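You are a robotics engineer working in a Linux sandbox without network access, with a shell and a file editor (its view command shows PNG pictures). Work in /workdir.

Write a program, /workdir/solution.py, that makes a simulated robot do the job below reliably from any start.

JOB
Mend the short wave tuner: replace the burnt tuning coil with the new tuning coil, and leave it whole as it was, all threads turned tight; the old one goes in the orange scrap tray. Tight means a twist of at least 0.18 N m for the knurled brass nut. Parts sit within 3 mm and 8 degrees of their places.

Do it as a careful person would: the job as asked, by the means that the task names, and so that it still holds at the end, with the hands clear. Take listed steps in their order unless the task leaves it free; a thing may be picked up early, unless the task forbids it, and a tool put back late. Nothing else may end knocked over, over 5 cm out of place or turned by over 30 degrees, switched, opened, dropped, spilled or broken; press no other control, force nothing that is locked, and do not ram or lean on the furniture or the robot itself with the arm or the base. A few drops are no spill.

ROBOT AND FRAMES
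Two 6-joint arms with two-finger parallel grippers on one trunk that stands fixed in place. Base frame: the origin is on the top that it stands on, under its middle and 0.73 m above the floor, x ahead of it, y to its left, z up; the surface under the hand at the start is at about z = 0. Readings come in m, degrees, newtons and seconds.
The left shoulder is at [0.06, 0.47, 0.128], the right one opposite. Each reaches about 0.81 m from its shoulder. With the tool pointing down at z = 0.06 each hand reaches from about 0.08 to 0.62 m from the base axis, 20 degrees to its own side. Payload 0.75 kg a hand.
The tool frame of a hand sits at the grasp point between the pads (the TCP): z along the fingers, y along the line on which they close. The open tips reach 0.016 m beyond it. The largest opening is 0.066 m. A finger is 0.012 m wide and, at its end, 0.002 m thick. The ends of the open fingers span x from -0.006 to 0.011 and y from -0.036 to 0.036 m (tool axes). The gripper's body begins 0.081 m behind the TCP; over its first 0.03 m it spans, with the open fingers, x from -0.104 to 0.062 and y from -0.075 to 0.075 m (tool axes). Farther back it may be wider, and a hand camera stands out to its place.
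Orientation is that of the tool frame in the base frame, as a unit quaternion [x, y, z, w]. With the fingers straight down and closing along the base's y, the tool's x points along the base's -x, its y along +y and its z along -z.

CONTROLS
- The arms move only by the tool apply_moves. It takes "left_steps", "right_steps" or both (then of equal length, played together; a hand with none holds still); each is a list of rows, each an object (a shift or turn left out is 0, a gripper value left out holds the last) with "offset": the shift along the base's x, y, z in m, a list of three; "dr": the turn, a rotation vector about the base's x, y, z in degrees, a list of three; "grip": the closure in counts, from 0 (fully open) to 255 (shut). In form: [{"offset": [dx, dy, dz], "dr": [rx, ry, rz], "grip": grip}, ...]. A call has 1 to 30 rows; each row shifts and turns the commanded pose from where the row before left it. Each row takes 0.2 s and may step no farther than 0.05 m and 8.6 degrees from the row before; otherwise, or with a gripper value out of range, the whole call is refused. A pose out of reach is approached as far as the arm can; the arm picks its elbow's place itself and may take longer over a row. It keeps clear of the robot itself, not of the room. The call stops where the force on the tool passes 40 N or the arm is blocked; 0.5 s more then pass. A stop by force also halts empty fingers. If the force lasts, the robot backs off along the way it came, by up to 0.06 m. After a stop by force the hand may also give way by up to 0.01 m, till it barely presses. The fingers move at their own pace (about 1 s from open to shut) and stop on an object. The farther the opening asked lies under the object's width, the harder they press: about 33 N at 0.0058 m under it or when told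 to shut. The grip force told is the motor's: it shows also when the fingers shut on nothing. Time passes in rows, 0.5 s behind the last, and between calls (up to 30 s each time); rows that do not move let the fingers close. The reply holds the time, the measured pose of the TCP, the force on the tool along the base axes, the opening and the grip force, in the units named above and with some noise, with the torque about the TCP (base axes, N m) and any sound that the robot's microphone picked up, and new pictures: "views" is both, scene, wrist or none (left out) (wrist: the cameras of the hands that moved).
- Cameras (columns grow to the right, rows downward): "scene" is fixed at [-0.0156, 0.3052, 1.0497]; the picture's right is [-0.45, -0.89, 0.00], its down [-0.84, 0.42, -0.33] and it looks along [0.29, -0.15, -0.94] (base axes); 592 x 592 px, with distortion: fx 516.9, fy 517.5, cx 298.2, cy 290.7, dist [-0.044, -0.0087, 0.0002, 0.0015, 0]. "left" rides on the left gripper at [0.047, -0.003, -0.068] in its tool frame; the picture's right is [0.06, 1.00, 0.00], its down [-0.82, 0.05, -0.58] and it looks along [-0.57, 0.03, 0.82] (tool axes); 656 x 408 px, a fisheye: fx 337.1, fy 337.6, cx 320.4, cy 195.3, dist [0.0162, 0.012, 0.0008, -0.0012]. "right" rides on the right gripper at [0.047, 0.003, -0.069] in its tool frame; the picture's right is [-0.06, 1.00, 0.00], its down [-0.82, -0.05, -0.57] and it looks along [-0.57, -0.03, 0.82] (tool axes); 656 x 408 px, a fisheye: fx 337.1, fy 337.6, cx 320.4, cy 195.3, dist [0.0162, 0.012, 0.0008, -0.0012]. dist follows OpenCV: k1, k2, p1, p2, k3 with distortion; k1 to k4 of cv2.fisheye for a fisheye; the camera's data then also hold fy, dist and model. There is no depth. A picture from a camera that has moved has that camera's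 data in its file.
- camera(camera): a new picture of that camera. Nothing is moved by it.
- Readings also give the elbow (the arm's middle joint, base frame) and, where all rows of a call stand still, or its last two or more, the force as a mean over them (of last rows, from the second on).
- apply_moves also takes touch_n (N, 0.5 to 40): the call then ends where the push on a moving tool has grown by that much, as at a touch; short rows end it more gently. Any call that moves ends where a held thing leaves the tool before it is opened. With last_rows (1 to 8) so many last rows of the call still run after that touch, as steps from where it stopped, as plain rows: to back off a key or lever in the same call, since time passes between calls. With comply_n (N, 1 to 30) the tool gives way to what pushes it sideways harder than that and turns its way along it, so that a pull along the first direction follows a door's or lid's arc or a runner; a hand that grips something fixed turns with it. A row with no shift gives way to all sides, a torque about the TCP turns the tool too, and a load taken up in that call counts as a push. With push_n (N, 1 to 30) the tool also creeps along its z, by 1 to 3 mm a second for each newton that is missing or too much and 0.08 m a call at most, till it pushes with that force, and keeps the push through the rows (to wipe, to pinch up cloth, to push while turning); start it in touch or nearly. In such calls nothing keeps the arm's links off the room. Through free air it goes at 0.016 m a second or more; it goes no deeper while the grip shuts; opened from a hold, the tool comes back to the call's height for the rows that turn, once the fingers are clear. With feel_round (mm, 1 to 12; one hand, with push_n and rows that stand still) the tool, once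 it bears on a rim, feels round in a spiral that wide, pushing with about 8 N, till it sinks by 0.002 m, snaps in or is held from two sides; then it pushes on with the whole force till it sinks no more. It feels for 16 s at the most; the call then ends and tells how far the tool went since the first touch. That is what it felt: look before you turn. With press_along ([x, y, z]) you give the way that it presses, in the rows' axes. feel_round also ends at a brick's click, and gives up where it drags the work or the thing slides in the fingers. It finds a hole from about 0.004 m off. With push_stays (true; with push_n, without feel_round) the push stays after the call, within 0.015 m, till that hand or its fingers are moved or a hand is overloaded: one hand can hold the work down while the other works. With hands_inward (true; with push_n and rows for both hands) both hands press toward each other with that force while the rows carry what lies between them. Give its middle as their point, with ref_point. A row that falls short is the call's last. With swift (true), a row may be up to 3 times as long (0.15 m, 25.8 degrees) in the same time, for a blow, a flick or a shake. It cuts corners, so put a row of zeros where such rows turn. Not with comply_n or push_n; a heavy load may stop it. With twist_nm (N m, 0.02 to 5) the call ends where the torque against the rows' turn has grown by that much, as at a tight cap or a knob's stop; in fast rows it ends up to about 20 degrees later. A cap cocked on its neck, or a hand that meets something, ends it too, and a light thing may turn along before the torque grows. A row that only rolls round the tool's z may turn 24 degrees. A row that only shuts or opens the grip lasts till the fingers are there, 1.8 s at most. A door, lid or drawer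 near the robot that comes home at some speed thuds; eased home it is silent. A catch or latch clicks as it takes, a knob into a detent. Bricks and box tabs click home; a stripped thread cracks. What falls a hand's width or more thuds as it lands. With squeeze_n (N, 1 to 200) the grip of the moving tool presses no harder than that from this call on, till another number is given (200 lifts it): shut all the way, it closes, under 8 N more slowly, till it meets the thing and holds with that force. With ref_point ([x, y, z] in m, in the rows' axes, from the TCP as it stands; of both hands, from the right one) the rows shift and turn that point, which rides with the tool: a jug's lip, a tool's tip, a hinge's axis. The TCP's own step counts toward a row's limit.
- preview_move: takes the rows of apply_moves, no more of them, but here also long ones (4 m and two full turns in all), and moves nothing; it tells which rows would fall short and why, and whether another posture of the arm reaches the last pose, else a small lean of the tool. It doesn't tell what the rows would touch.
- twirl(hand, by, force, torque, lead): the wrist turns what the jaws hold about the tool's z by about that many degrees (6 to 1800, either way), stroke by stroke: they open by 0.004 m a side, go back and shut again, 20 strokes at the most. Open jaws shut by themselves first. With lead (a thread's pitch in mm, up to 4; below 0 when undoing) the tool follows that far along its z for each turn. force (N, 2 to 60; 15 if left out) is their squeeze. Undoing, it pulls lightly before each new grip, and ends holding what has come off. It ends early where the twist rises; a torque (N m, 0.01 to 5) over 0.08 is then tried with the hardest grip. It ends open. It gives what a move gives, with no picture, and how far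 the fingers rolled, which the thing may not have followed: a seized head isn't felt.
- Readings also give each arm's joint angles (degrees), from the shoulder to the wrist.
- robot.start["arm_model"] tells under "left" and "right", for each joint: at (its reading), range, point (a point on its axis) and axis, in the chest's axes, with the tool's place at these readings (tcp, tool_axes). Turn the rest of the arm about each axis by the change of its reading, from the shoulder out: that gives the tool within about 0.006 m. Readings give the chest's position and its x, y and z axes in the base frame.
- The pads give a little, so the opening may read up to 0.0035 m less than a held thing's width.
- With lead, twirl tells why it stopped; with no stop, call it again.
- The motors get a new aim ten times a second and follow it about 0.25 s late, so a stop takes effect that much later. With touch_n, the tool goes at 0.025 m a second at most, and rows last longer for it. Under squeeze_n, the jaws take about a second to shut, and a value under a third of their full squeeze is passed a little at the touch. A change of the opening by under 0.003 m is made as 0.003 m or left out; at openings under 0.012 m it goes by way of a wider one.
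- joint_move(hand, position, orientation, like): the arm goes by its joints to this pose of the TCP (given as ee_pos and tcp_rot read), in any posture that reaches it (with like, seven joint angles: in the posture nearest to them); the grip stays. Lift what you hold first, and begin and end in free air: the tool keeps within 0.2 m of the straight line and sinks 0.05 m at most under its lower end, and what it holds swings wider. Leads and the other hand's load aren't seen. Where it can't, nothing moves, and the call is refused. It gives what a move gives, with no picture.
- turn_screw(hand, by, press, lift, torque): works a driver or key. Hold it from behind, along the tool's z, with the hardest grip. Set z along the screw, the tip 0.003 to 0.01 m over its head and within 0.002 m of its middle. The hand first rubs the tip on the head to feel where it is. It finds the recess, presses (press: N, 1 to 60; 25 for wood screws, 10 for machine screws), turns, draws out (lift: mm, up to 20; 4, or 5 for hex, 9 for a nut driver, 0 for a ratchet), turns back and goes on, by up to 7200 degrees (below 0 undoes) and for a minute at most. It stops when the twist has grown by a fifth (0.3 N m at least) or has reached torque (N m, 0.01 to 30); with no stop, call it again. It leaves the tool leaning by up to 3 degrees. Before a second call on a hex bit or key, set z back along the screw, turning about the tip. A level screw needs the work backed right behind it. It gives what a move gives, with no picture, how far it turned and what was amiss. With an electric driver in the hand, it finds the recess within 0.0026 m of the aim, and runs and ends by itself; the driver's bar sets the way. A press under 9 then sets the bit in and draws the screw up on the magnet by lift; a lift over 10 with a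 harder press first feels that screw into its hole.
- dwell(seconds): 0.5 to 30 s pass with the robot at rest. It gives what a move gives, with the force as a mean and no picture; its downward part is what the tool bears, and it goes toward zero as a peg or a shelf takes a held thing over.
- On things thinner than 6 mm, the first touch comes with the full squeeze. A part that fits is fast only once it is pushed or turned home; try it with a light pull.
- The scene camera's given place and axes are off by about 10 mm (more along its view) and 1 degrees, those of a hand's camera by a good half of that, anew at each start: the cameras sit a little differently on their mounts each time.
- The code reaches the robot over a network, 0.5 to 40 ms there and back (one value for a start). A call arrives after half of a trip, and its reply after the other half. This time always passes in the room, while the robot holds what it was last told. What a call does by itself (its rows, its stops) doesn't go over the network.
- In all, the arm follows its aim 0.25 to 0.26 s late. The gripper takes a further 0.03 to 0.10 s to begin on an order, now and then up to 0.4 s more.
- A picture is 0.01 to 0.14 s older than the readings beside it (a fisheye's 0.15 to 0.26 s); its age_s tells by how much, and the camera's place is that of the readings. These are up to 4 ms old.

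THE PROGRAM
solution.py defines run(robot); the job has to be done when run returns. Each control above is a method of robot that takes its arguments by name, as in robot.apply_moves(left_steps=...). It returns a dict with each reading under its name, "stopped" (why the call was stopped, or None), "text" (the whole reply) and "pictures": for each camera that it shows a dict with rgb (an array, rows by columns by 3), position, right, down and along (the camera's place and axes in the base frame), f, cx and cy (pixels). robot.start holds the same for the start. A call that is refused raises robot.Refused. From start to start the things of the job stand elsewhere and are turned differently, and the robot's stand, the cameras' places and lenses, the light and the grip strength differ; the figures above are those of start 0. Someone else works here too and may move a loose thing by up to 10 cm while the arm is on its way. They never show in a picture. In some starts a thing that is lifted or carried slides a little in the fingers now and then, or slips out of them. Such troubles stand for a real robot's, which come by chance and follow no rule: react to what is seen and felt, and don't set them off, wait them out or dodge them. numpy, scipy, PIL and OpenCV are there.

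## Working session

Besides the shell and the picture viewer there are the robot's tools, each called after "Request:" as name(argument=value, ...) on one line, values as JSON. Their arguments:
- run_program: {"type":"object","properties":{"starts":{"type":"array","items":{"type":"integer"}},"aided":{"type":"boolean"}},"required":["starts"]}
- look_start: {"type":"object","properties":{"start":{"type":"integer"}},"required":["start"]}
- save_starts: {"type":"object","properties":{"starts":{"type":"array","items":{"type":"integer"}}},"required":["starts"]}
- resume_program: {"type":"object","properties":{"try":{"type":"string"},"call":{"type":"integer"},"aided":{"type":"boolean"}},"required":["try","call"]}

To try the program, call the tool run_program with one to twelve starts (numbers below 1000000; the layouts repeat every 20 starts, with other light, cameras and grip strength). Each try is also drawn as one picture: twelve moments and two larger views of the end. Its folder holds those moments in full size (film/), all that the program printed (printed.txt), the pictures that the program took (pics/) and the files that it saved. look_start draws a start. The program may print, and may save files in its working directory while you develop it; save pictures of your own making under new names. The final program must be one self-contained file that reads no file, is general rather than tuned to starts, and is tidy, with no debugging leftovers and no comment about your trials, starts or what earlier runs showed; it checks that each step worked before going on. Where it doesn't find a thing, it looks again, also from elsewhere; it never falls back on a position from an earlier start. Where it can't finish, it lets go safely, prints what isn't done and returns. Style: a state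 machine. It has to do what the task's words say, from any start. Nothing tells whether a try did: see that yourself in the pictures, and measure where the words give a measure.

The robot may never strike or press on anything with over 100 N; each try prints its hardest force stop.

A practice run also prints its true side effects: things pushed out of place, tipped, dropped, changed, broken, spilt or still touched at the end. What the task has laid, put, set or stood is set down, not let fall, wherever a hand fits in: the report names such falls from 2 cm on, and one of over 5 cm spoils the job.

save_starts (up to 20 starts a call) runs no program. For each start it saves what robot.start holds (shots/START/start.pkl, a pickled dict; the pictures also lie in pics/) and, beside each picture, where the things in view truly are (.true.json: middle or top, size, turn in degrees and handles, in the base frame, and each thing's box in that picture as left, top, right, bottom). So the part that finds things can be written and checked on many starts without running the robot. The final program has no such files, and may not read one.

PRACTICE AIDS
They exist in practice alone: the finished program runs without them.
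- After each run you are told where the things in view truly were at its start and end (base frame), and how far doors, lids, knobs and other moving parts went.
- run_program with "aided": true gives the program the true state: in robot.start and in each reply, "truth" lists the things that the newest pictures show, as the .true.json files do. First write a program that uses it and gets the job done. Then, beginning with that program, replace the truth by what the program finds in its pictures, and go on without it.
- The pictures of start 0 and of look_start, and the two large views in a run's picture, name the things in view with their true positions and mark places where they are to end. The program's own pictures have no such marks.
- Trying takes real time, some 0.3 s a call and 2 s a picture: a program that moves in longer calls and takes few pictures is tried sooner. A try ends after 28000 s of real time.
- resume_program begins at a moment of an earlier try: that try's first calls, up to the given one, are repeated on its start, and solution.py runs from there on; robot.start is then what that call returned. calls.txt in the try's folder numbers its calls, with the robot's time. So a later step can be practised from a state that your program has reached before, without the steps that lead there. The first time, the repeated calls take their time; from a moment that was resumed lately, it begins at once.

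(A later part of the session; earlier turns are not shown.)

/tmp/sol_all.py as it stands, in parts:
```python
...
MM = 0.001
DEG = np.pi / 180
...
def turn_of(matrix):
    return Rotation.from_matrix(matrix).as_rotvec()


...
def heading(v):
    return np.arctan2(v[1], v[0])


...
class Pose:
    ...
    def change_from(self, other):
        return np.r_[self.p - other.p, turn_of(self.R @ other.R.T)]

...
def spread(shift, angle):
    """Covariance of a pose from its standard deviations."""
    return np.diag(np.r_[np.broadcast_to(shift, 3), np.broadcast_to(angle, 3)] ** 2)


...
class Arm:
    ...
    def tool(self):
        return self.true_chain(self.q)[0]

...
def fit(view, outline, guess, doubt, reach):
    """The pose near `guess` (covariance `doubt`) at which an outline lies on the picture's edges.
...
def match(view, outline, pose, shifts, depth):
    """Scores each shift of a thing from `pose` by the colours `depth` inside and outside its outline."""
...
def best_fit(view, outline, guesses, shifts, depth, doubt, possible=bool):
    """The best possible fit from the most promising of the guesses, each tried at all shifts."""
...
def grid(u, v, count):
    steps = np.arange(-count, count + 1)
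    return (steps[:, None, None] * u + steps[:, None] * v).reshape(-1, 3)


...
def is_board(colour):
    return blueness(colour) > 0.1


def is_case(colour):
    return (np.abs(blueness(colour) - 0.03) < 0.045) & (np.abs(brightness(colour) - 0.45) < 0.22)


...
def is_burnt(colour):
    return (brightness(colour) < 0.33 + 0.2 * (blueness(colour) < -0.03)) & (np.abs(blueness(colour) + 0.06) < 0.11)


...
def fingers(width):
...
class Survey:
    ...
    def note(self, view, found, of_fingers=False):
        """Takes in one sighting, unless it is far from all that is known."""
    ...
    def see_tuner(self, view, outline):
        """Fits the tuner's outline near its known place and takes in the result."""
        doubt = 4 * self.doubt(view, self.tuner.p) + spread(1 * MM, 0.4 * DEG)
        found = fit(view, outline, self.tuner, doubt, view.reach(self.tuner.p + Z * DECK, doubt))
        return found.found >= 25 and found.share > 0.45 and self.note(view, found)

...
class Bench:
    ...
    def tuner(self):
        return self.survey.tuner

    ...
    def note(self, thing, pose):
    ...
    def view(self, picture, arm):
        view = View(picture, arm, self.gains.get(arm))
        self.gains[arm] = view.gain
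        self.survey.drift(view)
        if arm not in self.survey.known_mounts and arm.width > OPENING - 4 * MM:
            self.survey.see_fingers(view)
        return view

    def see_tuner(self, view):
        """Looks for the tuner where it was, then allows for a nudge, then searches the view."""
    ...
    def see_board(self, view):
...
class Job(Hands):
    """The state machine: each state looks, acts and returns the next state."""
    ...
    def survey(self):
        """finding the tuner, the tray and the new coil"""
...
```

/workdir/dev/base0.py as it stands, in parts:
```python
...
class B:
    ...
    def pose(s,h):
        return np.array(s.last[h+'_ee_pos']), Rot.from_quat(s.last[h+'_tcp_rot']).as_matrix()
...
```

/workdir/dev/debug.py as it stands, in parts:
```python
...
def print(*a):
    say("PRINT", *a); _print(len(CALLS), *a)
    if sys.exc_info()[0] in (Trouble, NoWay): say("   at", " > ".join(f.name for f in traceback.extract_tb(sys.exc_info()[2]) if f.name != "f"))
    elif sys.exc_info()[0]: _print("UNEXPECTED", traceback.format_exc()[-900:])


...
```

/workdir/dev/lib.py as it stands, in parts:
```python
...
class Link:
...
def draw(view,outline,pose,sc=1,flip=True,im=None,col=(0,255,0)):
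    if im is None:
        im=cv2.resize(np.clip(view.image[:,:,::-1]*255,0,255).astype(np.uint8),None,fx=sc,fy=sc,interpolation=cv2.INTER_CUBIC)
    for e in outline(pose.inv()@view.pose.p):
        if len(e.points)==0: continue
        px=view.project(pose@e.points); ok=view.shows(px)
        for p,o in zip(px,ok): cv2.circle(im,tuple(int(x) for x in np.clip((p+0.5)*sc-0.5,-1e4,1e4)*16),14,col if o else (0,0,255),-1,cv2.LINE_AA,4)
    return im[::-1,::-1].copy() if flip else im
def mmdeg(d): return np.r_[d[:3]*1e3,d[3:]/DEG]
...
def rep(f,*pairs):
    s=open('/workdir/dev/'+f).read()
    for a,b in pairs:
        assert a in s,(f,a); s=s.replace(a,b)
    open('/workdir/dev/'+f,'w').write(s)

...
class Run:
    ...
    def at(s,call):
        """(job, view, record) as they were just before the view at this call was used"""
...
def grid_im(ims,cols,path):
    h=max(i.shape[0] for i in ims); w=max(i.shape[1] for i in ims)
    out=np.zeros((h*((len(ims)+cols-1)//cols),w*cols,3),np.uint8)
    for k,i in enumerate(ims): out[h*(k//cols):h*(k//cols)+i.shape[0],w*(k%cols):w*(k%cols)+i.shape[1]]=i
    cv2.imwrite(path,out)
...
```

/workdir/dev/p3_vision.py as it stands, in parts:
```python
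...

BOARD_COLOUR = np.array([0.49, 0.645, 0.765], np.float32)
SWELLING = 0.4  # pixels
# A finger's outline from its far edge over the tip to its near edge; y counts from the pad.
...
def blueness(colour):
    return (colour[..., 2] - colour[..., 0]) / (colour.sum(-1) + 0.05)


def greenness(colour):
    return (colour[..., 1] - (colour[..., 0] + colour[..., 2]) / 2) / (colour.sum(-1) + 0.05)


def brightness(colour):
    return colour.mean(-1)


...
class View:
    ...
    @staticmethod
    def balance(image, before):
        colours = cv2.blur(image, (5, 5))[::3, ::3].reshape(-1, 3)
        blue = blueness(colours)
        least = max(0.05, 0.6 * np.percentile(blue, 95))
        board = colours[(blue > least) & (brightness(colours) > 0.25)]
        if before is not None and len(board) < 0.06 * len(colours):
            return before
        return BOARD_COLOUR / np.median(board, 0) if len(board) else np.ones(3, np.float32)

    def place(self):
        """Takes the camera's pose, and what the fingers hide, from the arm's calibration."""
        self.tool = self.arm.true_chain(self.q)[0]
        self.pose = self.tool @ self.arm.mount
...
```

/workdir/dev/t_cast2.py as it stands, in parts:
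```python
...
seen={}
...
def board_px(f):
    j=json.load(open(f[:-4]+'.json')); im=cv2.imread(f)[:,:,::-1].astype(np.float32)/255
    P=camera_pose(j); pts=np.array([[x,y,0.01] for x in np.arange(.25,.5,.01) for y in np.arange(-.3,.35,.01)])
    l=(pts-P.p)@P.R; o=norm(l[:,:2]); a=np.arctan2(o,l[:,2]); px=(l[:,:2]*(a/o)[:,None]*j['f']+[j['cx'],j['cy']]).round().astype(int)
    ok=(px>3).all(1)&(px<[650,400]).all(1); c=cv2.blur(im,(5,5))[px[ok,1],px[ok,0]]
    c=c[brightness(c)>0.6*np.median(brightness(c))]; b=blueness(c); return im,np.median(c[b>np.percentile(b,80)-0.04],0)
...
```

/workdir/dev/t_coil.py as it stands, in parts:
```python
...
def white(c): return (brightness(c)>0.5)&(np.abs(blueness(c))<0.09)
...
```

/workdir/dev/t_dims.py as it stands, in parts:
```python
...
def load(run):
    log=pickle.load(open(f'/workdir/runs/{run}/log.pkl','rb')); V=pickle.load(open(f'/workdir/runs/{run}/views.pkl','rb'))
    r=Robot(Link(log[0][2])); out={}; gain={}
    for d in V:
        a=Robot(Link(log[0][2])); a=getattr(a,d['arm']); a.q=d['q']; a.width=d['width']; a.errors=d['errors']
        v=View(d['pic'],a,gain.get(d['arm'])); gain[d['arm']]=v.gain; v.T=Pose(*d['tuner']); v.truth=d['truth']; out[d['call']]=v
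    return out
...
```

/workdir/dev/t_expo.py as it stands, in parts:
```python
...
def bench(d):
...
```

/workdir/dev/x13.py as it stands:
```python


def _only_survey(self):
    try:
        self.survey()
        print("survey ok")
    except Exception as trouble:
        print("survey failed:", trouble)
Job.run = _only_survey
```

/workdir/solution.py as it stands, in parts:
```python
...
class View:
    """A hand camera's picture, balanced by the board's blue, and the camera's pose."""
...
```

Request:
save_starts(starts=[2060,2061,2062,2063,2064,2065,2066,2067,2068,2069,2070,2071,2072,2073,2074,2075,2076,2077,2078,2079])

```text
shots/2060: start.pkl, pics/000_scene.true.json, pics/000_right.true.json, pics/000_left.true.json
shots/2061: start.pkl, pics/000_scene.true.json, pics/000_right.true.json, pics/000_left.true.json
shots/2062: start.pkl, pics/000_scene.true.json, pics/000_right.true.json, pics/000_left.true.json
shots/2063: start.pkl, pics/000_scene.true.json, pics/000_right.true.json, pics/000_left.true.json
shots/2064: start.pkl, pics/000_scene.true.json, pics/000_right.true.json, pics/000_left.true.json
shots/2065: start.pkl, pics/000_scene.true.json, pics/000_right.true.json, pics/000_left.true.json
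shots/2066: start.pkl, pics/000_scene.true.json, pics/000_right.true.json, pics/000_left.true.json
shots/2067: start.pkl, pics/000_scene.true.json, pics/000_right.true.json, pics/000_left.true.json
shots/2068: start.pkl, pics/000_scene.true.json, pics/000_right.true.json, pics/000_left.true.json
shots/2069: start.pkl, pics/000_scene.true.json, pics/000_right.true.json, pics/000_left.true.json
shots/2070: start.pkl, pics/000_scene.true.json, pics/000_right.true.json, pics/000_left.true.json
shots/2071: start.pkl, pics/000_scene.true.json, pics/000_right.true.json, pics/000_left.true.json
shots/2072: start.pkl, pics/000_scene.true.json, pics/000_right.true.json, pics/000_left.true.json
shots/2073: start.pkl, pics/000_scene.true.json, pics/000_right.true.json, pics/000_left.true.json
shots/2074: start.pkl, pics/000_scene.true.json, pics/000_right.true.json, pics/000_left.true.json
shots/2075: start.pkl, pics/000_scene.true.json, pics/000_right.true.json, pics/000_left.true.json
shots/2076: start.pkl, pics/000_scene.true.json, pics/000_right.true.json, pics/000_left.true.json
shots/2077: start.pkl, pics/000_scene.true.json, pics/000_right.true.json, pics/000_left.true.json
shots/2078: start.pkl, pics/000_scene.true.json, pics/000_right.true.json, pics/000_left.true.json
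shots/2079: start.pkl, pics/000_scene.true.json, pics/000_right.true.json, pics/000_left.true.json
```

Request:
save_starts(starts=[2080,2081,2082,2083,2084,2085,2086,2087,2088,2089,2090,2091,2092,2093,2094,2095,2096,2097,2098,2099])

```text
shots/2080: start.pkl, pics/000_scene.true.json, pics/000_right.true.json, pics/000_left.true.json
shots/2081: start.pkl, pics/000_scene.true.json, pics/000_right.true.json, pics/000_left.true.json
shots/2082: start.pkl, pics/000_scene.true.json, pics/000_right.true.json, pics/000_left.true.json
shots/2083: start.pkl, pics/000_scene.true.json, pics/000_right.true.json, pics/000_left.true.json
shots/2084: start.pkl, pics/000_scene.true.json, pics/000_right.true.json, pics/000_left.true.json
shots/2085: start.pkl, pics/000_scene.true.json, pics/000_right.true.json, pics/000_left.true.json
shots/2086: start.pkl, pics/000_scene.true.json, pics/000_right.true.json, pics/000_left.true.json
shots/2087: start.pkl, pics/000_scene.true.json, pics/000_right.true.json, pics/000_left.true.json
shots/2088: start.pkl, pics/000_scene.true.json, pics/000_right.true.json, pics/000_left.true.json
shots/2089: start.pkl, pics/000_scene.true.json, pics/000_right.true.json, pics/000_left.true.json
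shots/2090: start.pkl, pics/000_scene.true.json, pics/000_right.true.json, pics/000_left.true.json
shots/2091: start.pkl, pics/000_scene.true.json, pics/000_right.true.json, pics/000_left.true.json
shots/2092: start.pkl, pics/000_scene.true.json, pics/000_right.true.json, pics/000_left.true.json
shots/2093: start.pkl, pics/000_scene.true.json, pics/000_right.true.json, pics/000_left.true.json
shots/2094: start.pkl, pics/000_scene.true.json, pics/000_right.true.json, pics/000_left.true.json
shots/2095: start.pkl, pics/000_scene.true.json, pics/000_right.true.json, pics/000_left.true.json
shots/2096: start.pkl, pics/000_scene.true.json, pics/000_right.true.json, pics/000_left.true.json
shots/2097: start.pkl, pics/000_scene.true.json, pics/000_right.true.json, pics/000_left.true.json
shots/2098: start.pkl, pics/000_scene.true.json, pics/000_right.true.json, pics/000_left.true.json
shots/2099: start.pkl, pics/000_scene.true.json, pics/000_right.true.json, pics/000_left.true.json
```

Request:
save_starts(starts=[2100,2101,2102,2103,2104,2105,2106,2107,2108,2109,2110,2111,2112,2113,2114,2115,2116,2117,2118,2119])

```text
shots/2100: start.pkl, pics/000_scene.true.json, pics/000_right.true.json, pics/000_left.true.json
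shots/2101: start.pkl, pics/000_scene.true.json, pics/000_right.true.json, pics/000_left.true.json
shots/2102: start.pkl, pics/000_scene.true.json, pics/000_right.true.json, pics/000_left.true.json
shots/2103: start.pkl, pics/000_scene.true.json, pics/000_right.true.json, pics/000_left.true.json
shots/2104: start.pkl, pics/000_scene.true.json, pics/000_right.true.json, pics/000_left.true.json
shots/2105: start.pkl, pics/000_scene.true.json, pics/000_right.true.json, pics/000_left.true.json
shots/2106: start.pkl, pics/000_scene.true.json, pics/000_right.true.json, pics/000_left.true.json
shots/2107: start.pkl, pics/000_scene.true.json, pics/000_right.true.json, pics/000_left.true.json
shots/2108: start.pkl, pics/000_scene.true.json, pics/000_right.true.json, pics/000_left.true.json
shots/2109: start.pkl, pics/000_scene.true.json, pics/000_right.true.json, pics/000_left.true.json
shots/2110: start.pkl, pics/000_scene.true.json, pics/000_right.true.json, pics/000_left.true.json
shots/2111: start.pkl, pics/000_scene.true.json, pics/000_right.true.json, pics/000_left.true.json
shots/2112: start.pkl, pics/000_scene.true.json, pics/000_right.true.json, pics/000_left.true.json
shots/2113: start.pkl, pics/000_scene.true.json, pics/000_right.true.json, pics/000_left.true.json
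shots/2114: start.pkl, pics/000_scene.true.json, pics/000_right.true.json, pics/000_left.true.json
shots/2115: start.pkl, pics/000_scene.true.json, pics/000_right.true.json, pics/000_left.true.json
shots/2116: start.pkl, pics/000_scene.true.json, pics/000_right.true.json, pics/000_left.true.json
shots/2117: start.pkl, pics/000_scene.true.json, pics/000_right.true.json, pics/000_left.true.json
shots/2118: start.pkl, pics/000_scene.true.json, pics/000_right.true.json, pics/000_left.true.json
shots/2119: start.pkl, pics/000_scene.true.json, pics/000_right.true.json, pics/000_left.true.json
```

Request:
save_starts(starts=[2120,2121,2122,2123,2124,2125,2126,2127,2128,2129,2130,2131,2132,2133,2134,2135,2136,2137,2138,2139])

```text
shots/2120: start.pkl, pics/000_scene.true.json, pics/000_right.true.json, pics/000_left.true.json
shots/2121: start.pkl, pics/000_scene.true.json, pics/000_right.true.json, pics/000_left.true.json
shots/2122: start.pkl, pics/000_scene.true.json, pics/000_right.true.json, pics/000_left.true.json
shots/2123: start.pkl, pics/000_scene.true.json, pics/000_right.true.json, pics/000_left.true.json
shots/2124: start.pkl, pics/000_scene.true.json, pics/000_right.true.json, pics/000_left.true.json
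shots/2125: start.pkl, pics/000_scene.true.json, pics/000_right.true.json, pics/000_left.true.json
shots/2126: start.pkl, pics/000_scene.true.json, pics/000_right.true.json, pics/000_left.true.json
shots/2127: start.pkl, pics/000_scene.true.json, pics/000_right.true.json, pics/000_left.true.json
shots/2128: start.pkl, pics/000_scene.true.json, pics/000_right.true.json, pics/000_left.true.json
shots/2129: start.pkl, pics/000_scene.true.json, pics/000_right.true.json, pics/000_left.true.json
shots/2130: start.pkl, pics/000_scene.true.json, pics/000_right.true.json, pics/000_left.true.json
shots/2131: start.pkl, pics/000_scene.true.json, pics/000_right.true.json, pics/000_left.true.json
shots/2132: start.pkl, pics/000_scene.true.json, pics/000_right.true.json, pics/000_left.true.json
shots/2133: start.pkl, pics/000_scene.true.json, pics/000_right.true.json, pics/000_left.true.json
shots/2134: start.pkl, pics/000_scene.true.json, pics/000_right.true.json, pics/000_left.true.json
shots/2135: start.pkl, pics/000_scene.true.json, pics/000_right.true.json, pics/000_left.true.json
shots/2136: start.pkl, pics/000_scene.true.json, pics/000_right.true.json, pics/000_left.true.json
shots/2137: start.pkl, pics/000_scene.true.json, pics/000_right.true.json, pics/000_left.true.json
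shots/2138: start.pkl, pics/000_scene.true.json, pics/000_right.true.json, pics/000_left.true.json
shots/2139: start.pkl, pics/000_scene.true.json, pics/000_right.true.json, pics/000_left.true.json
```

Request:
save_starts(starts=[2140,2141,2142,2143,2144,2145,2146,2147,2148,2149,2150,2151,2152,2153,2154,2155,2156,2157,2158,2159])

```text
shots/2140: start.pkl, pics/000_scene.true.json, pics/000_right.true.json, pics/000_left.true.json
shots/2141: start.pkl, pics/000_scene.true.json, pics/000_right.true.json, pics/000_left.true.json
shots/2142: start.pkl, pics/000_scene.true.json, pics/000_right.true.json, pics/000_left.true.json
shots/2143: start.pkl, pics/000_scene.true.json, pics/000_right.true.json, pics/000_left.true.json
shots/2144: start.pkl, pics/000_scene.true.json, pics/000_right.true.json, pics/000_left.true.json
shots/2145: start.pkl, pics/000_scene.true.json, pics/000_right.true.json, pics/000_left.true.json
shots/2146: start.pkl, pics/000_scene.true.json, pics/000_right.true.json, pics/000_left.true.json
shots/2147: start.pkl, pics/000_scene.true.json, pics/000_right.true.json, pics/000_left.true.json
shots/2148: start.pkl, pics/000_scene.true.json, pics/000_right.true.json, pics/000_left.true.json
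shots/2149: start.pkl, pics/000_scene.true.json, pics/000_right.true.json, pics/000_left.true.json
shots/2150: start.pkl, pics/000_scene.true.json, pics/000_right.true.json, pics/000_left.true.json
shots/2151: start.pkl, pics/000_scene.true.json, pics/000_right.true.json, pics/000_left.true.json
shots/2152: start.pkl, pics/000_scene.true.json, pics/000_right.true.json, pics/000_left.true.json
shots/2153: start.pkl, pics/000_scene.true.json, pics/000_right.true.json, pics/000_left.true.json
shots/2154: start.pkl, pics/000_scene.true.json, pics/000_right.true.json, pics/000_left.true.json
shots/2155: start.pkl, pics/000_scene.true.json, pics/000_right.true.json, pics/000_left.true.json
shots/2156: start.pkl, pics/000_scene.true.json, pics/000_right.true.json, pics/000_left.true.json
shots/2157: start.pkl, pics/000_scene.true.json, pics/000_right.true.json, pics/000_left.true.json
shots/2158: start.pkl, pics/000_scene.true.json, pics/000_right.true.json, pics/000_left.true.json
shots/2159: start.pkl, pics/000_scene.true.json, pics/000_right.true.json, pics/000_left.true.json
```

Request:
save_starts(starts=[2160,2161,2162,2163,2164,2165,2166,2167,2168,2169,2170,2171,2172,2173,2174,2175,2176,2177,2178,2179])

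```text
shots/2160: start.pkl, pics/000_scene.true.json, pics/000_right.true.json, pics/000_left.true.json
shots/2161: start.pkl, pics/000_scene.true.json, pics/000_right.true.json, pics/000_left.true.json
shots/2162: start.pkl, pics/000_scene.true.json, pics/000_right.true.json, pics/000_left.true.json
shots/2163: start.pkl, pics/000_scene.true.json, pics/000_right.true.json, pics/000_left.true.json
shots/2164: start.pkl, pics/000_scene.true.json, pics/000_right.true.json, pics/000_left.true.json
shots/2165: start.pkl, pics/000_scene.true.json, pics/000_right.true.json, pics/000_left.true.json
shots/2166: start.pkl, pics/000_scene.true.json, pics/000_right.true.json, pics/000_left.true.json
shots/2167: start.pkl, pics/000_scene.true.json, pics/000_right.true.json, pics/000_left.true.json
shots/2168: start.pkl, pics/000_scene.true.json, pics/000_right.true.json, pics/000_left.true.json
shots/2169: start.pkl, pics/000_scene.true.json, pics/000_right.true.json, pics/000_left.true.json
shots/2170: start.pkl, pics/000_scene.true.json, pics/000_right.true.json, pics/000_left.true.json
shots/2171: start.pkl, pics/000_scene.true.json, pics/000_right.true.json, pics/000_left.true.json
shots/2172: start.pkl, pics/000_scene.true.json, pics/000_right.true.json, pics/000_left.true.json
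shots/2173: start.pkl, pics/000_scene.true.json, pics/000_right.true.json, pics/000_left.true.json
shots/2174: start.pkl, pics/000_scene.true.json, pics/000_right.true.json, pics/000_left.true.json
shots/2175: start.pkl, pics/000_scene.true.json, pics/000_right.true.json, pics/000_left.true.json
shots/2176: start.pkl, pics/000_scene.true.json, pics/000_right.true.json, pics/000_left.true.json
shots/2177: start.pkl, pics/000_scene.true.json, pics/000_right.true.json, pics/000_left.true.json
shots/2178: start.pkl, pics/000_scene.true.json, pics/000_right.true.json, pics/000_left.true.json
shots/2179: start.pkl, pics/000_scene.true.json, pics/000_right.true.json, pics/000_left.true.json
```

Request:
save_starts(starts=[2180,2181,2182,2183,2184,2185,2186,2187,2188,2189,2190,2191,2192,2193,2194,2195,2196,2197,2198,2199])

```text
shots/2180: start.pkl, pics/000_scene.true.json, pics/000_right.true.json, pics/000_left.true.json
shots/2181: start.pkl, pics/000_scene.true.json, pics/000_right.true.json, pics/000_left.true.json
shots/2182: start.pkl, pics/000_scene.true.json, pics/000_right.true.json, pics/000_left.true.json
shots/2183: start.pkl, pics/000_scene.true.json, pics/000_right.true.json, pics/000_left.true.json
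shots/2184: start.pkl, pics/000_scene.true.json, pics/000_right.true.json, pics/000_left.true.json
shots/2185: start.pkl, pics/000_scene.true.json, pics/000_right.true.json, pics/000_left.true.json
shots/2186: start.pkl, pics/000_scene.true.json, pics/000_right.true.json, pics/000_left.true.json
shots/2187: start.pkl, pics/000_scene.true.json, pics/000_right.true.json, pics/000_left.true.json
shots/2188: start.pkl, pics/000_scene.true.json, pics/000_right.true.json, pics/000_left.true.json
shots/2189: start.pkl, pics/000_scene.true.json, pics/000_right.true.json, pics/000_left.true.json
shots/2190: start.pkl, pics/000_scene.true.json, pics/000_right.true.json, pics/000_left.true.json
shots/2191: start.pkl, pics/000_scene.true.json, pics/000_right.true.json, pics/000_left.true.json
shots/2192: start.pkl, pics/000_scene.true.json, pics/000_right.true.json, pics/000_left.true.json
shots/2193: start.pkl, pics/000_scene.true.json, pics/000_right.true.json, pics/000_left.true.json
shots/2194: start.pkl, pics/000_scene.true.json, pics/000_right.true.json, pics/000_left.true.json
shots/2195: start.pkl, pics/000_scene.true.json, pics/000_right.true.json, pics/000_left.true.json
shots/2196: start.pkl, pics/000_scene.true.json, pics/000_right.true.json, pics/000_left.true.json
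shots/2197: start.pkl, pics/000_scene.true.json, pics/000_right.true.json, pics/000_left.true.json
shots/2198: start.pkl, pics/000_scene.true.json, pics/000_right.true.json, pics/000_left.true.json
shots/2199: start.pkl, pics/000_scene.true.json, pics/000_right.true.json, pics/000_left.true.json
```

```bash
cd /workdir && md5sum solution.py
cd dev && python3 t_cast2.py; nproc
```

```text
afce37735b0376502b5ff2b71d7fcbf9  solution.py
652
blue [0.008 0.08  0.094 0.111 0.121 0.133 0.151 0.16  0.187]
green [-0.002  0.003  0.006  0.01   0.013  0.016  0.02   0.022  0.025]
bright [0.321 0.416 0.449 0.501 0.547 0.585 0.654 0.718 0.866]
[[1034.       0.       0.008    0.003    0.45     0.904    0.702    0.594]
 [ 211.       0.       0.057    0.016    0.58     0.995    0.992    0.992]
 [2189.       1.       0.065    0.013    0.534    1.       0.999    0.999]
 [2038.       0.       0.067    0.01     0.477    1.011    1.006    1.001]
 [2160.       1.       0.067    0.009    0.497    0.951    0.954    0.957]
 [2034.       1.       0.074    0.01     0.638    0.975    0.977    0.976]
 [2105.       1.       0.078    0.016    0.451    0.972    0.974    0.974]
 [2071.       1.       0.082    0.015    0.471    0.987    0.989    0.989]
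 [2166.       0.       0.084    0.016    0.518    1.016    1.013    1.011]
 [2004.       0.       0.084    0.021    0.627    0.987    0.991    0.989]]
[[2114.       0.       0.187    0.013    0.565    0.98     0.985    0.984]
 [1010.       1.       0.18     0.012    0.596    0.994    0.995    0.995]
 [1022.       0.       0.168    0.013    0.573    0.995    0.993    0.991]
 [2164.       1.       0.161    0.017    0.558    0.982    0.983    0.98 ]]
[[2165.       1.       0.134    0.017    0.321    0.98     0.967    0.966]
 [ 113.       0.       0.144    0.01     0.339    0.99     0.986    0.984]
 [1020.       0.       0.121    0.016    0.383    0.98     0.974    0.972]
 [2141.       0.       0.145    0.015    0.397    0.978    0.973    0.972]]
worst
[[1034.       0.       0.008    0.003    0.45     0.904    0.702    0.594]
 [1037.       0.       0.114    0.022    0.866    1.111    1.111    1.071]
 [2157.       0.       0.115    0.013    0.603    1.086    1.09     1.085]
 [2095.       0.       0.133    0.018    0.59     1.065    1.069    1.063]
 [2175.       0.       0.087    0.008    0.493    1.059    1.062    1.062]
 [ 175.       0.       0.149    0.01     0.584    1.053    1.056    1.052]]
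2
```

```bash
cd /workdir/dev && cp p3_vision.py /tmp/p3_047.py && python3 - <<'E'
from lib import rep
rep('p3_vision.py',('''    def balance(image, before):
        colours = cv2.blur(image, (5, 5))[::3, ::3].reshape(-1, 3)
        blue = blueness(colours)
        least = max(0.05, 0.6 * np.percentile(blue, 95))
        board = colours[(blue > least) & (brightness(colours) > 0.25)]
        if before is not None and len(board) < 0.06 * len(colours):
            return before
        return BOARD_COLOUR / np.median(board, 0) if len(board) else np.ones(3, np.float32)
''','''    def balance(image, before):
        """Gains that give the board its own blue.

        The board is picked out under the gains from before, or at first under those that make the pale things white.
        """
        colours = cv2.blur(image, (5, 5))[::3, ::3].reshape(-1, 3)
        pale = colours[np.argsort(colours.min(1))[-len(colours) // 6:]]
        rough = PALE_COLOUR / np.median(pale, 0) if before is None else before
        blue = blueness(colours * rough)
        board = colours[(blue > max(0.07, 0.65 * np.percentile(blue, 95))) & (brightness(colours * rough) > 0.3)]
        return BOARD_COLOUR / np.median(board, 0) if len(board) > 0.06 * len(colours) else rough
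'''),('''BOARD_COLOUR = np.array([0.49, 0.645, 0.765], np.float32)
''','''BOARD_COLOUR, PALE_COLOUR = np.array([[0.49, 0.645, 0.765], [0.9, 0.9, 0.9]], np.float32)
'''))
E
cat > t_cast3.py <<'E'
from t_cast2 import *
def old(image,before):
    colours = cv2.blur(image, (5, 5))[::3, ::3].reshape(-1, 3)
    blue = blueness(colours)
    board = colours[(blue > max(0.05, 0.6 * np.percentile(blue, 95))) & (brightness(colours) > 0.25)]
    if before is not None and len(board) < 0.06 * len(colours): return before
    return BOARD_COLOUR / np.median(board, 0) if len(board) else np.ones(3, np.float32)
np.set_printoptions(precision=3)
if __name__=='__main__':
    rng=np.random.default_rng(0); P=[];E=[];EO=[];K=[]
    for k,f in seen.items():
        im,c=board_px(f); cs=cv2.blur(im,(5,5))[::3,::3].reshape(-1,3); pale=np.median(cs[np.argsort(cs.min(1))[-len(cs)//6:]],0)
        P.append(pale*BOARD_COLOUR/c); e=[];eo=[]
        for t in ([1,1,1],[1.25,1,.8],[.8,1,1.25],[1,1.15,1],[1,.87,1],[.55,.55,.55],[1.4,1.4,1.4]):
            t=np.float32(t); i2=np.clip(im*t,0,1); c2=np.clip(c*t,0,1)
            e.append(np.abs(View.balance(i2,None)*c2/BOARD_COLOUR-1).max()); eo.append(np.abs(old(i2,None)*c2/BOARD_COLOUR-1).max())
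        E.append(e);EO.append(eo);K.append(k)
    E,EO=np.array(E),np.array(EO); print('pale',np.percentile(P,[0,5,50,95,100],axis=0))
    print('new bad',(E>.13).sum(0),E.max(0)); print('old bad',(EO>.13).sum(0),EO.max(0)); print([(K[i],E[i]) for i in np.argsort(-E.max(1))[:5]])
E
python3 t_cast3.py
```

```text
pale [[0.703 0.711 0.739]
 [0.81  0.815 0.816]
 [0.89  0.89  0.886]
 [1.004 0.996 0.993]
 [1.124 1.113 1.116]]
new bad [ 0 21  1  0  0  0  4] [0.111 0.785 0.161 0.11  0.111 0.111 0.79 ]
old bad [  1 647   1   1   1   6   2] [0.406 1.616 0.158 0.406 0.406 0.674 0.265]
[((1037, 'right'), array([0.111, 0.598, 0.161, 0.11 , 0.111, 0.111, 0.79 ], dtype=float32)), ((1037, 'left'), array([0.006, 0.785, 0.006, 0.006, 0.006, 0.006, 0.008], dtype=float32)), ((2017, 'left'), array([0.006, 0.78 , 0.006, 0.006, 0.006, 0.006, 0.006], dtype=float32)), ((2157, 'right'), array([0.091, 0.713, 0.091, 0.091, 0.091, 0.091, 0.092], dtype=float32)), ((2076, 'right'), array([0.019, 0.641, 0.009, 0.019, 0.019, 0.019, 0.634], dtype=float32))]
```

```bash
cd /workdir/dev && cat > t_cast4.py <<'E'
from t_cast2 import *
np.set_printoptions(precision=3)
D=[]
for k,f in seen.items():
    im,c=board_px(f); cs=cv2.blur(im,(5,5))[::3,::3].reshape(-1,3); d=np.mean(cs[np.argsort(brightness(cs))[:len(cs)//5]],0)*BOARD_COLOUR/c
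    D.append(np.r_[d,(d[2]-d[0])/d.sum()])
print(np.percentile(D,[0,1,5,50,95,99,100],axis=0)); print(D[list(seen).index((1034,'right'))])
E
python3 t_cast4.py
```

```text
[[ 0.114  0.109  0.11  -0.061]
 [ 0.136  0.129  0.128 -0.032]
 [ 0.142  0.135  0.135 -0.024]
 [ 0.156  0.151  0.153 -0.007]
 [ 0.17   0.166  0.169  0.008]
 [ 0.177  0.172  0.176  0.013]
 [ 0.191  0.184  0.185  0.021]]
[ 0.16   0.144  0.134 -0.061]
```

```bash
cd /workdir/dev && python3 - <<'E'
from lib import rep
rep('p3_vision.py',('''        The board is picked out under the gains from before, or at first under those that make the pale things white.
''','''        The board is picked out under the gains from before, or at first under those that make the fingers grey.
'''),('''        pale = colours[np.argsort(colours.min(1))[-len(colours) // 6:]]
        rough = PALE_COLOUR / np.median(pale, 0) if before is None else before
''','''        darkest = colours[np.argsort(brightness(colours))[:len(colours) // 5]]
        rough = FINGER_GREY / (darkest.mean(0) + 1e-3) if before is None else before
'''),('''BOARD_COLOUR, PALE_COLOUR = np.array([[0.49, 0.645, 0.765], [0.9, 0.9, 0.9]], np.float32)
''','''BOARD_COLOUR, FINGER_GREY = np.array([0.49, 0.645, 0.765], np.float32), 0.155
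'''))
E
python3 t_cast3.py | tail -3
cat > t_cast5.py <<'E'
from lib import *
np.set_printoptions(precision=3)
r=Run('050_start1034'); ims=[]; g={}
for rec in r.views:
    rec['gain']=g.get(rec['arm'])
    job,v,rec=r.at(rec['call']); g[rec['arm']]=v.gain
    print(rec['call'],rec['arm'],'gain',v.gain)
    if rec['arm']!='right': continue
    for p in ([510,71],[417,69],[482,65],[400,150],[346,99],[330,290],[30,100],[430,120]) if rec['call']==2 else ([340,40],[300,70],[270,115],[297,130],[560,60],[420,120],[400,178]):
        cc=cv2.blur(v.image,(5,5))[p[1],p[0]]; print('   ',p,cc,'blue %.3f green %.3f bright %.2f'%(blueness(cc),greenness(cc),brightness(cc)))
    im=np.clip(v.image[:,:,::-1]*255,0,255).astype(np.uint8)
    m=im.copy(); m[is_case(v.image)]=(0,255,0); m[is_board(v.image)]=(255,0,0); m[is_burnt(v.image)]=(0,0,255);ims+= [im,m]
grid_im(ims,2,'/tmp/cast.png')
E
python3 t_cast5.py
```

```text
new bad [0 0 1 0 0 0 1] [0.109 0.109 0.179 0.108 0.109 0.109 0.222]
old bad [  1 647   1   1   1   6   2] [0.406 1.616 0.158 0.406 0.406 0.674 0.265]
[((1037, 'right'), array([0.109, 0.109, 0.179, 0.108, 0.109, 0.109, 0.222], dtype=float32)), ((2076, 'right'), array([0.019, 0.02 , 0.022, 0.019, 0.019, 0.019, 0.095], dtype=float32)), ((2157, 'right'), array([0.092, 0.089, 0.092, 0.092, 0.092, 0.092, 0.094], dtype=float32)), ((1015, 'right'), array([0.046, 0.046, 0.055, 0.046, 0.046, 0.046, 0.08 ], dtype=float32)), ((2092, 'right'), array([0.018, 0.018, 0.048, 0.018, 0.018, 0.018, 0.075], dtype=float32))]
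1 left gain [1.366 1.426 1.462]
2 right gain [1.131 1.455 1.719]
    [510, 71] [0.518 0.564 0.538] blue 0.012 green 0.022 bright 0.54
    [417, 69] [0.535 0.579 0.555] blue 0.012 green 0.020 bright 0.56
    [482, 65] [0.518 0.554 0.529] blue 0.007 green 0.018 bright 0.53
    [400, 150] [0.475 0.515 0.491] blue 0.011 green 0.021 bright 0.49
    [346, 99] [0.515 0.674 0.794] blue 0.137 green 0.009 bright 0.66
    [330, 290] [0.912 0.912 0.901] blue -0.004 green 0.002 bright 0.91
    [30, 100] [0.707 0.727 0.708] blue 0.001 green 0.009 bright 0.71
    [430, 120] [0.314 0.344 0.342] blue 0.027 green 0.015 bright 0.33
6 left gain [1.31  1.365 1.417]
9 left gain [1.253 1.303 1.351]
12 left gain [1.076 1.119 1.166]
16 right gain [1.116 1.417 1.69 ]
    [340, 40] [0.505 0.533 0.521] blue 0.009 green 0.012 bright 0.52
    [300, 70] [0.379 0.422 0.451] blue 0.056 green 0.006 bright 0.42
    [270, 115] [0.824 0.815 0.825] blue 0.000 green -0.004 bright 0.82
    [297, 130] [0.723 0.539 0.165] blue -0.377 green 0.064 bright 0.48
    [560, 60] [0.942 0.96  0.95 ] blue 0.003 green 0.005 bright 0.95
    [420, 120] [0.512 0.511 0.477] blue -0.023 green 0.011 bright 0.50
    [400, 178] [1.02  0.841 0.618] blue -0.159 green 0.009 bright 0.83
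```

View /tmp/cast.png

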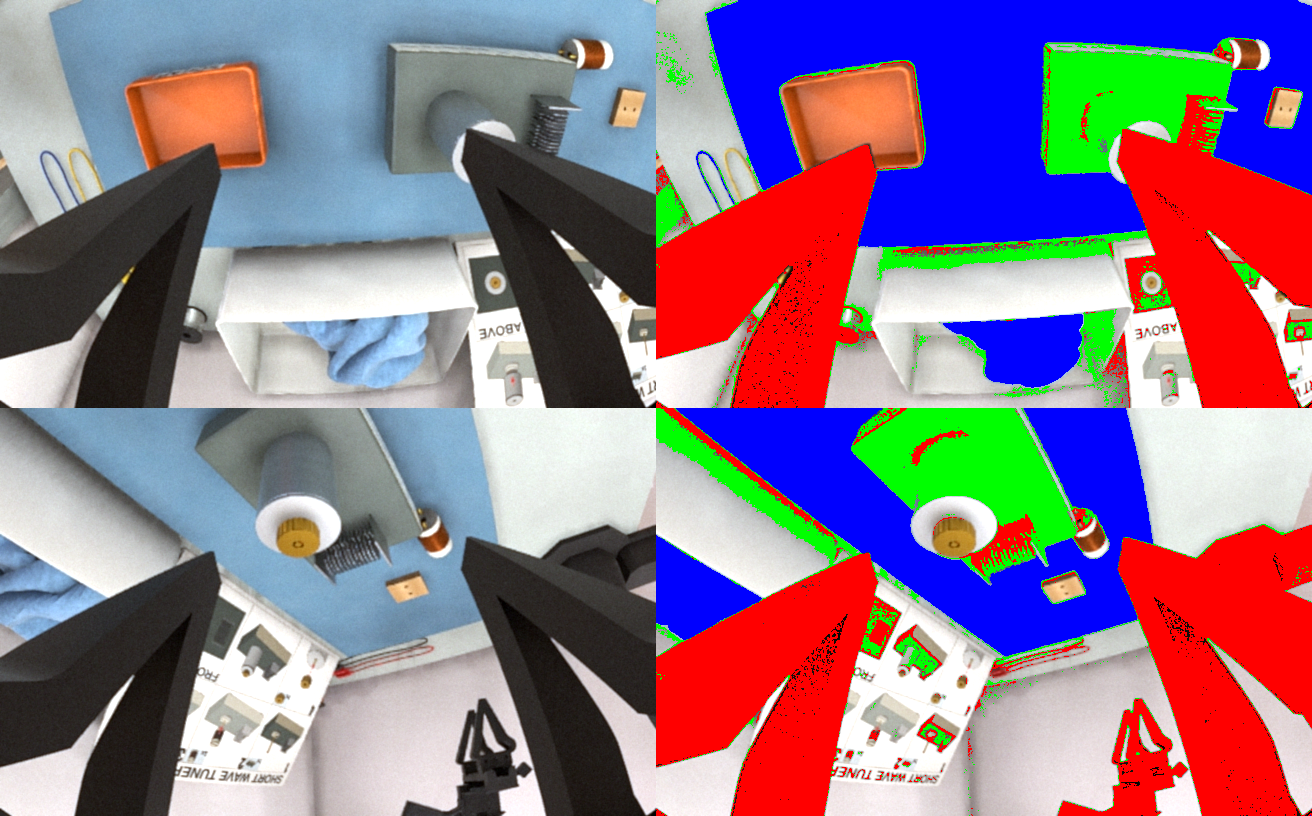

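```bash
cd /workdir/dev && cat > t_cast6.py <<'E'
from t_cast3 import *
D=[];N=[]
for run in sorted(glob.glob('/workdir/runs/04[79]_*')):
    if run.endswith('1034'): continue
    go,gn={},{}
    for f in sorted(glob.glob(run+'/pics/*_[lr]*.png'),key=lambda f:int(os.path.basename(f).split('_')[0])):
        if '/000_' in f: continue
        a='left' in f; im=cv2.imread(f)[:,:,::-1].astype(np.float32)/255
        go[a]=old(im,go.get(a)); gn[a]=View.balance(im,gn.get(a)); D.append(gn[a]/go[a]-1); N.append(f[14:])
D=np.array(D); m=np.abs(D).max(1); print(len(D),np.percentile(m,[50,90,99,99.9,100]))
for i in np.argsort(-m)[:8]: print(N[i],D[i])
E
cat > t_first.py <<'E'
from lib import *
import json,os
bad=0;rows=[]
for d in sorted(glob.glob('/workdir/shots/*'),key=lambda d:int(os.path.basename(d))):
    s=pickle.load(open(d+'/start.pkl','rb')); job=Job(Link(s)); b=job.bench; ok=[]
    for arm in job.robot.arms:
        v=b.view(s['pictures'][arm.name],arm); b.see_board(v); ok.append(b.see_tuner(v))
    y=[-.09,-.04,.01,.06]; e=min(abs(b.tuner.p[1]-k) for k in y)
    fine=len(b.survey.known_mounts)==2 and b.survey.knows_tuner and abs(b.tuner.p[0]-.345)<.04 and abs(heading(b.tuner.R[:,0]))<.25
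    rows.append((len(b.survey.known_mounts),*ok,fine))
    if not fine: print(os.path.basename(d),[a.name for a in b.survey.known_mounts],ok,b.tuner.p*1e3,round(heading(b.tuner.R[:,0])/DEG),flush=True)
print(len(rows),np.mean(rows,0))
E
(python3 t_cast6.py > /tmp/c6.txt 2>&1 &) ; timeout 570 python3 t_first.py; cat /tmp/c6.txt
```

```text
2023 ['left'] [True, True] [340.87 -35.93   0.  ] 0
2089 ['right'] [True, True] [344.76 -38.1    0.  ] 1
2187 ['left'] [True, True] [339.96  12.58   0.  ] -1
260 [1.99 0.97 0.9  0.99]
1407 [0.001 0.002 0.011 0.019 0.032]
047_start1022/pics/192_right.png [-0.009 -0.028 -0.032]
047_start1029/pics/421_right.png [0.007 0.02  0.018]
047_start1022/pics/385_right.png [-0.003 -0.014 -0.016]
047_start1022/pics/382_right.png [-0.003 -0.012 -0.016]
049_start1037/pics/481_right.png [-0.014 -0.015 -0.016]
047_start1025/pics/217_right.png [-0.015 -0.01  -0.004]
049_start1037/pics/322_right.png [-0.01  -0.014 -0.013]
049_start1035/pics/412_right.png [0.003 0.01  0.014]
```

```bash
cd /workdir/dev && cat > t_first2.py <<'E'
from lib import *
ims=[]
for n,side in ((2023,'right'),(2089,'left'),(2187,'right')):
    s=pickle.load(open(f'/workdir/shots/{n}/start.pkl','rb')); job=Job(Link(s)); arm=getattr(job.robot,side)
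    view=View(s['pictures'][side],arm); x,y,z=view.tool.R.T*2*MM; view.hidden[:]=0
    f=best_fit(view,fingers(view.width),[view.tool+z*k for k in range(-12,13,2)],grid(x,y,9),2*MM,spread(6*MM,0.5*DEG))
    print(n,side,view.gain,f.found,round(f.share,2),mmdeg(f.pose.change_from(view.tool)),job.bench.survey.note(view,f,of_fingers=True))
    job=Job(Link(s)); arm=getattr(job.robot,side); view=View(s['pictures'][side],arm); view.hidden[:]=0
    ims.append(draw(view,fingers(view.width),f.pose,flip=False))
grid_im(ims,2,'/tmp/f.png')
E
python3 t_first2.py
```

```text
2023 right [1.19 1.21 1.25] 76 0.67 [-10.81   4.69   0.82   0.01   0.06  -0.42] True
2089 left [1.1  1.1  1.11] 64 0.56 [-10.92  -3.58  11.25  -0.61  -0.05   0.22] True
2187 right [1.26 1.26 1.3 ] 74 0.65 [-14.33   5.15   7.06  -0.41   0.24  -1.17] True
```

View /tmp/f.png

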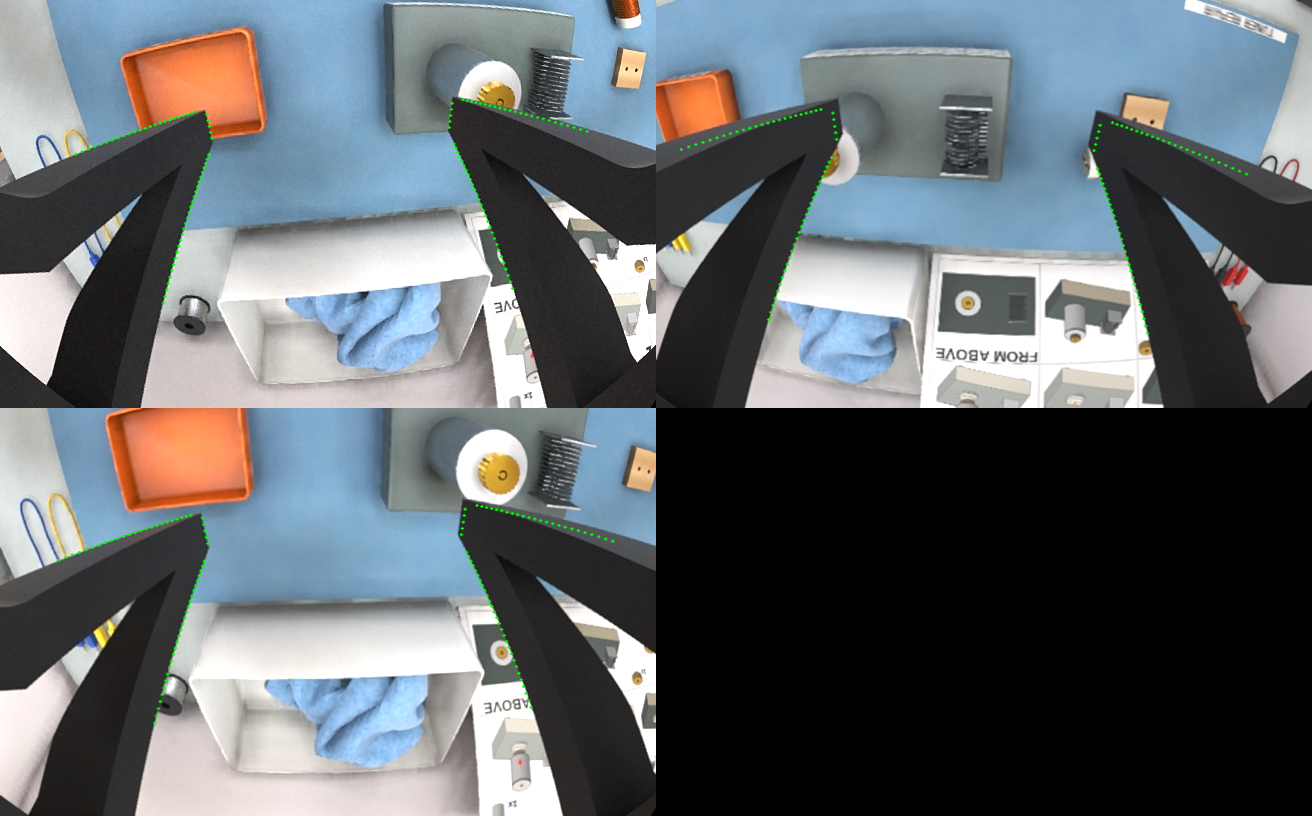

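```bash
cd /workdir/dev && cat > t_first3.py <<'E'
from lib import *
import os,time
def get(n,side):
    s=pickle.load(open(f'/workdir/shots/{n}/start.pkl','rb')); job=Job(Link(s)); arm=getattr(job.robot,side)
    view=View(s['pictures'][side],arm); view.hidden[:]=0; return view
def now(view):
    x,y,z=view.tool.R.T*2*MM
    return best_fit(view,fingers(view.width),[view.tool+z*k for k in range(-12,13,2)],grid(x,y,9),2*MM,spread(6*MM,0.5*DEG))
def loc(view,f): return np.r_[view.tool.R.T@(f.pose.p-view.tool.p)*1e3, view.tool.R.T@turn_of(f.pose.R@view.tool.R.T)/DEG]
if __name__=='__main__':
  for n,side in ((2023,'right'),(2089,'left'),(2187,'right')):
    v=get(n,side); f=now(v); print(n,round(f.share,2),loc(v,f)); x,y,z=v.tool.R.T*2*MM; o=fingers(v.width)
    print('  scores',[round(match(v,o,v.tool+z*k,grid(x,y,9),2*MM).max(),2) for k in range(-12,13,2)])
    for r in (20,32): g=fit(v,o,f.pose,spread(6*MM,0.5*DEG),r); print('  refit',r,round(g.share,2),loc(v,g))
    g=best_fit(v,o,[f.pose+z*k/2 for k in range(-10,11,1)],grid(x/2,y/2,6),1*MM,spread(6*MM,0.5*DEG)); print('  fine',round(g.share,2),loc(v,g))
E
python3 t_first3.py
```

```text
2023 0.67 [10.8   4.74 -0.74 -0.02  0.06  0.42]
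  scores [np.float64(0.53), np.float64(0.57), np.float64(0.56), np.float64(0.65), np.float64(0.79), np.float64(0.84), np.float64(0.76), np.float64(0.68), np.float64(0.57), np.float64(0.54), np.float64(0.5), np.float64(0.49), np.float64(0.46)]
  refit 20 0.68 [10.69  5.07 -1.7   0.17  0.17  1.03]
  refit 32 0.68 [10.69  5.07 -1.7   0.17  0.17  1.03]
  fine 0.67 [10.93  4.57 -0.6  -0.17  0.13  0.09]
2089 0.56 [ 11.    -3.45 -11.21   0.61  -0.05  -0.22]
  scores [np.float64(0.59), np.float64(0.63), np.float64(0.78), np.float64(0.81), np.float64(0.85), np.float64(0.75), np.float64(0.59), np.float64(0.56), np.float64(0.54), np.float64(0.53), np.float64(0.47), np.float64(0.47), np.float64(0.43)]
  refit 20 0.56 [ 10.93  -3.38 -11.54   0.7   -0.08  -0.09]
  refit 32 0.56 [ 10.93  -3.38 -11.54   0.7   -0.08  -0.09]
  fine 0.76 [11.88 -3.54 -6.53  0.63 -0.2  -0.27]
2187 0.65 [14.41  5.12 -6.93  0.39  0.27  1.17]
  scores [np.float64(0.58), np.float64(0.61), np.float64(0.71), np.float64(0.81), np.float64(0.82), np.float64(0.82), np.float64(0.65), np.float64(0.54), np.float64(0.54), np.float64(0.47), np.float64(0.46), np.float64(0.43), np.float64(0.43)]
  refit 20 0.64 [14.36  5.27 -7.22  0.55  0.31  1.44]
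  refit 32 0.64 [14.35  5.28 -7.25  0.56  0.31  1.46]
  fine 0.65 [14.35  5.3  -7.29  0.56  0.31  1.48]
```

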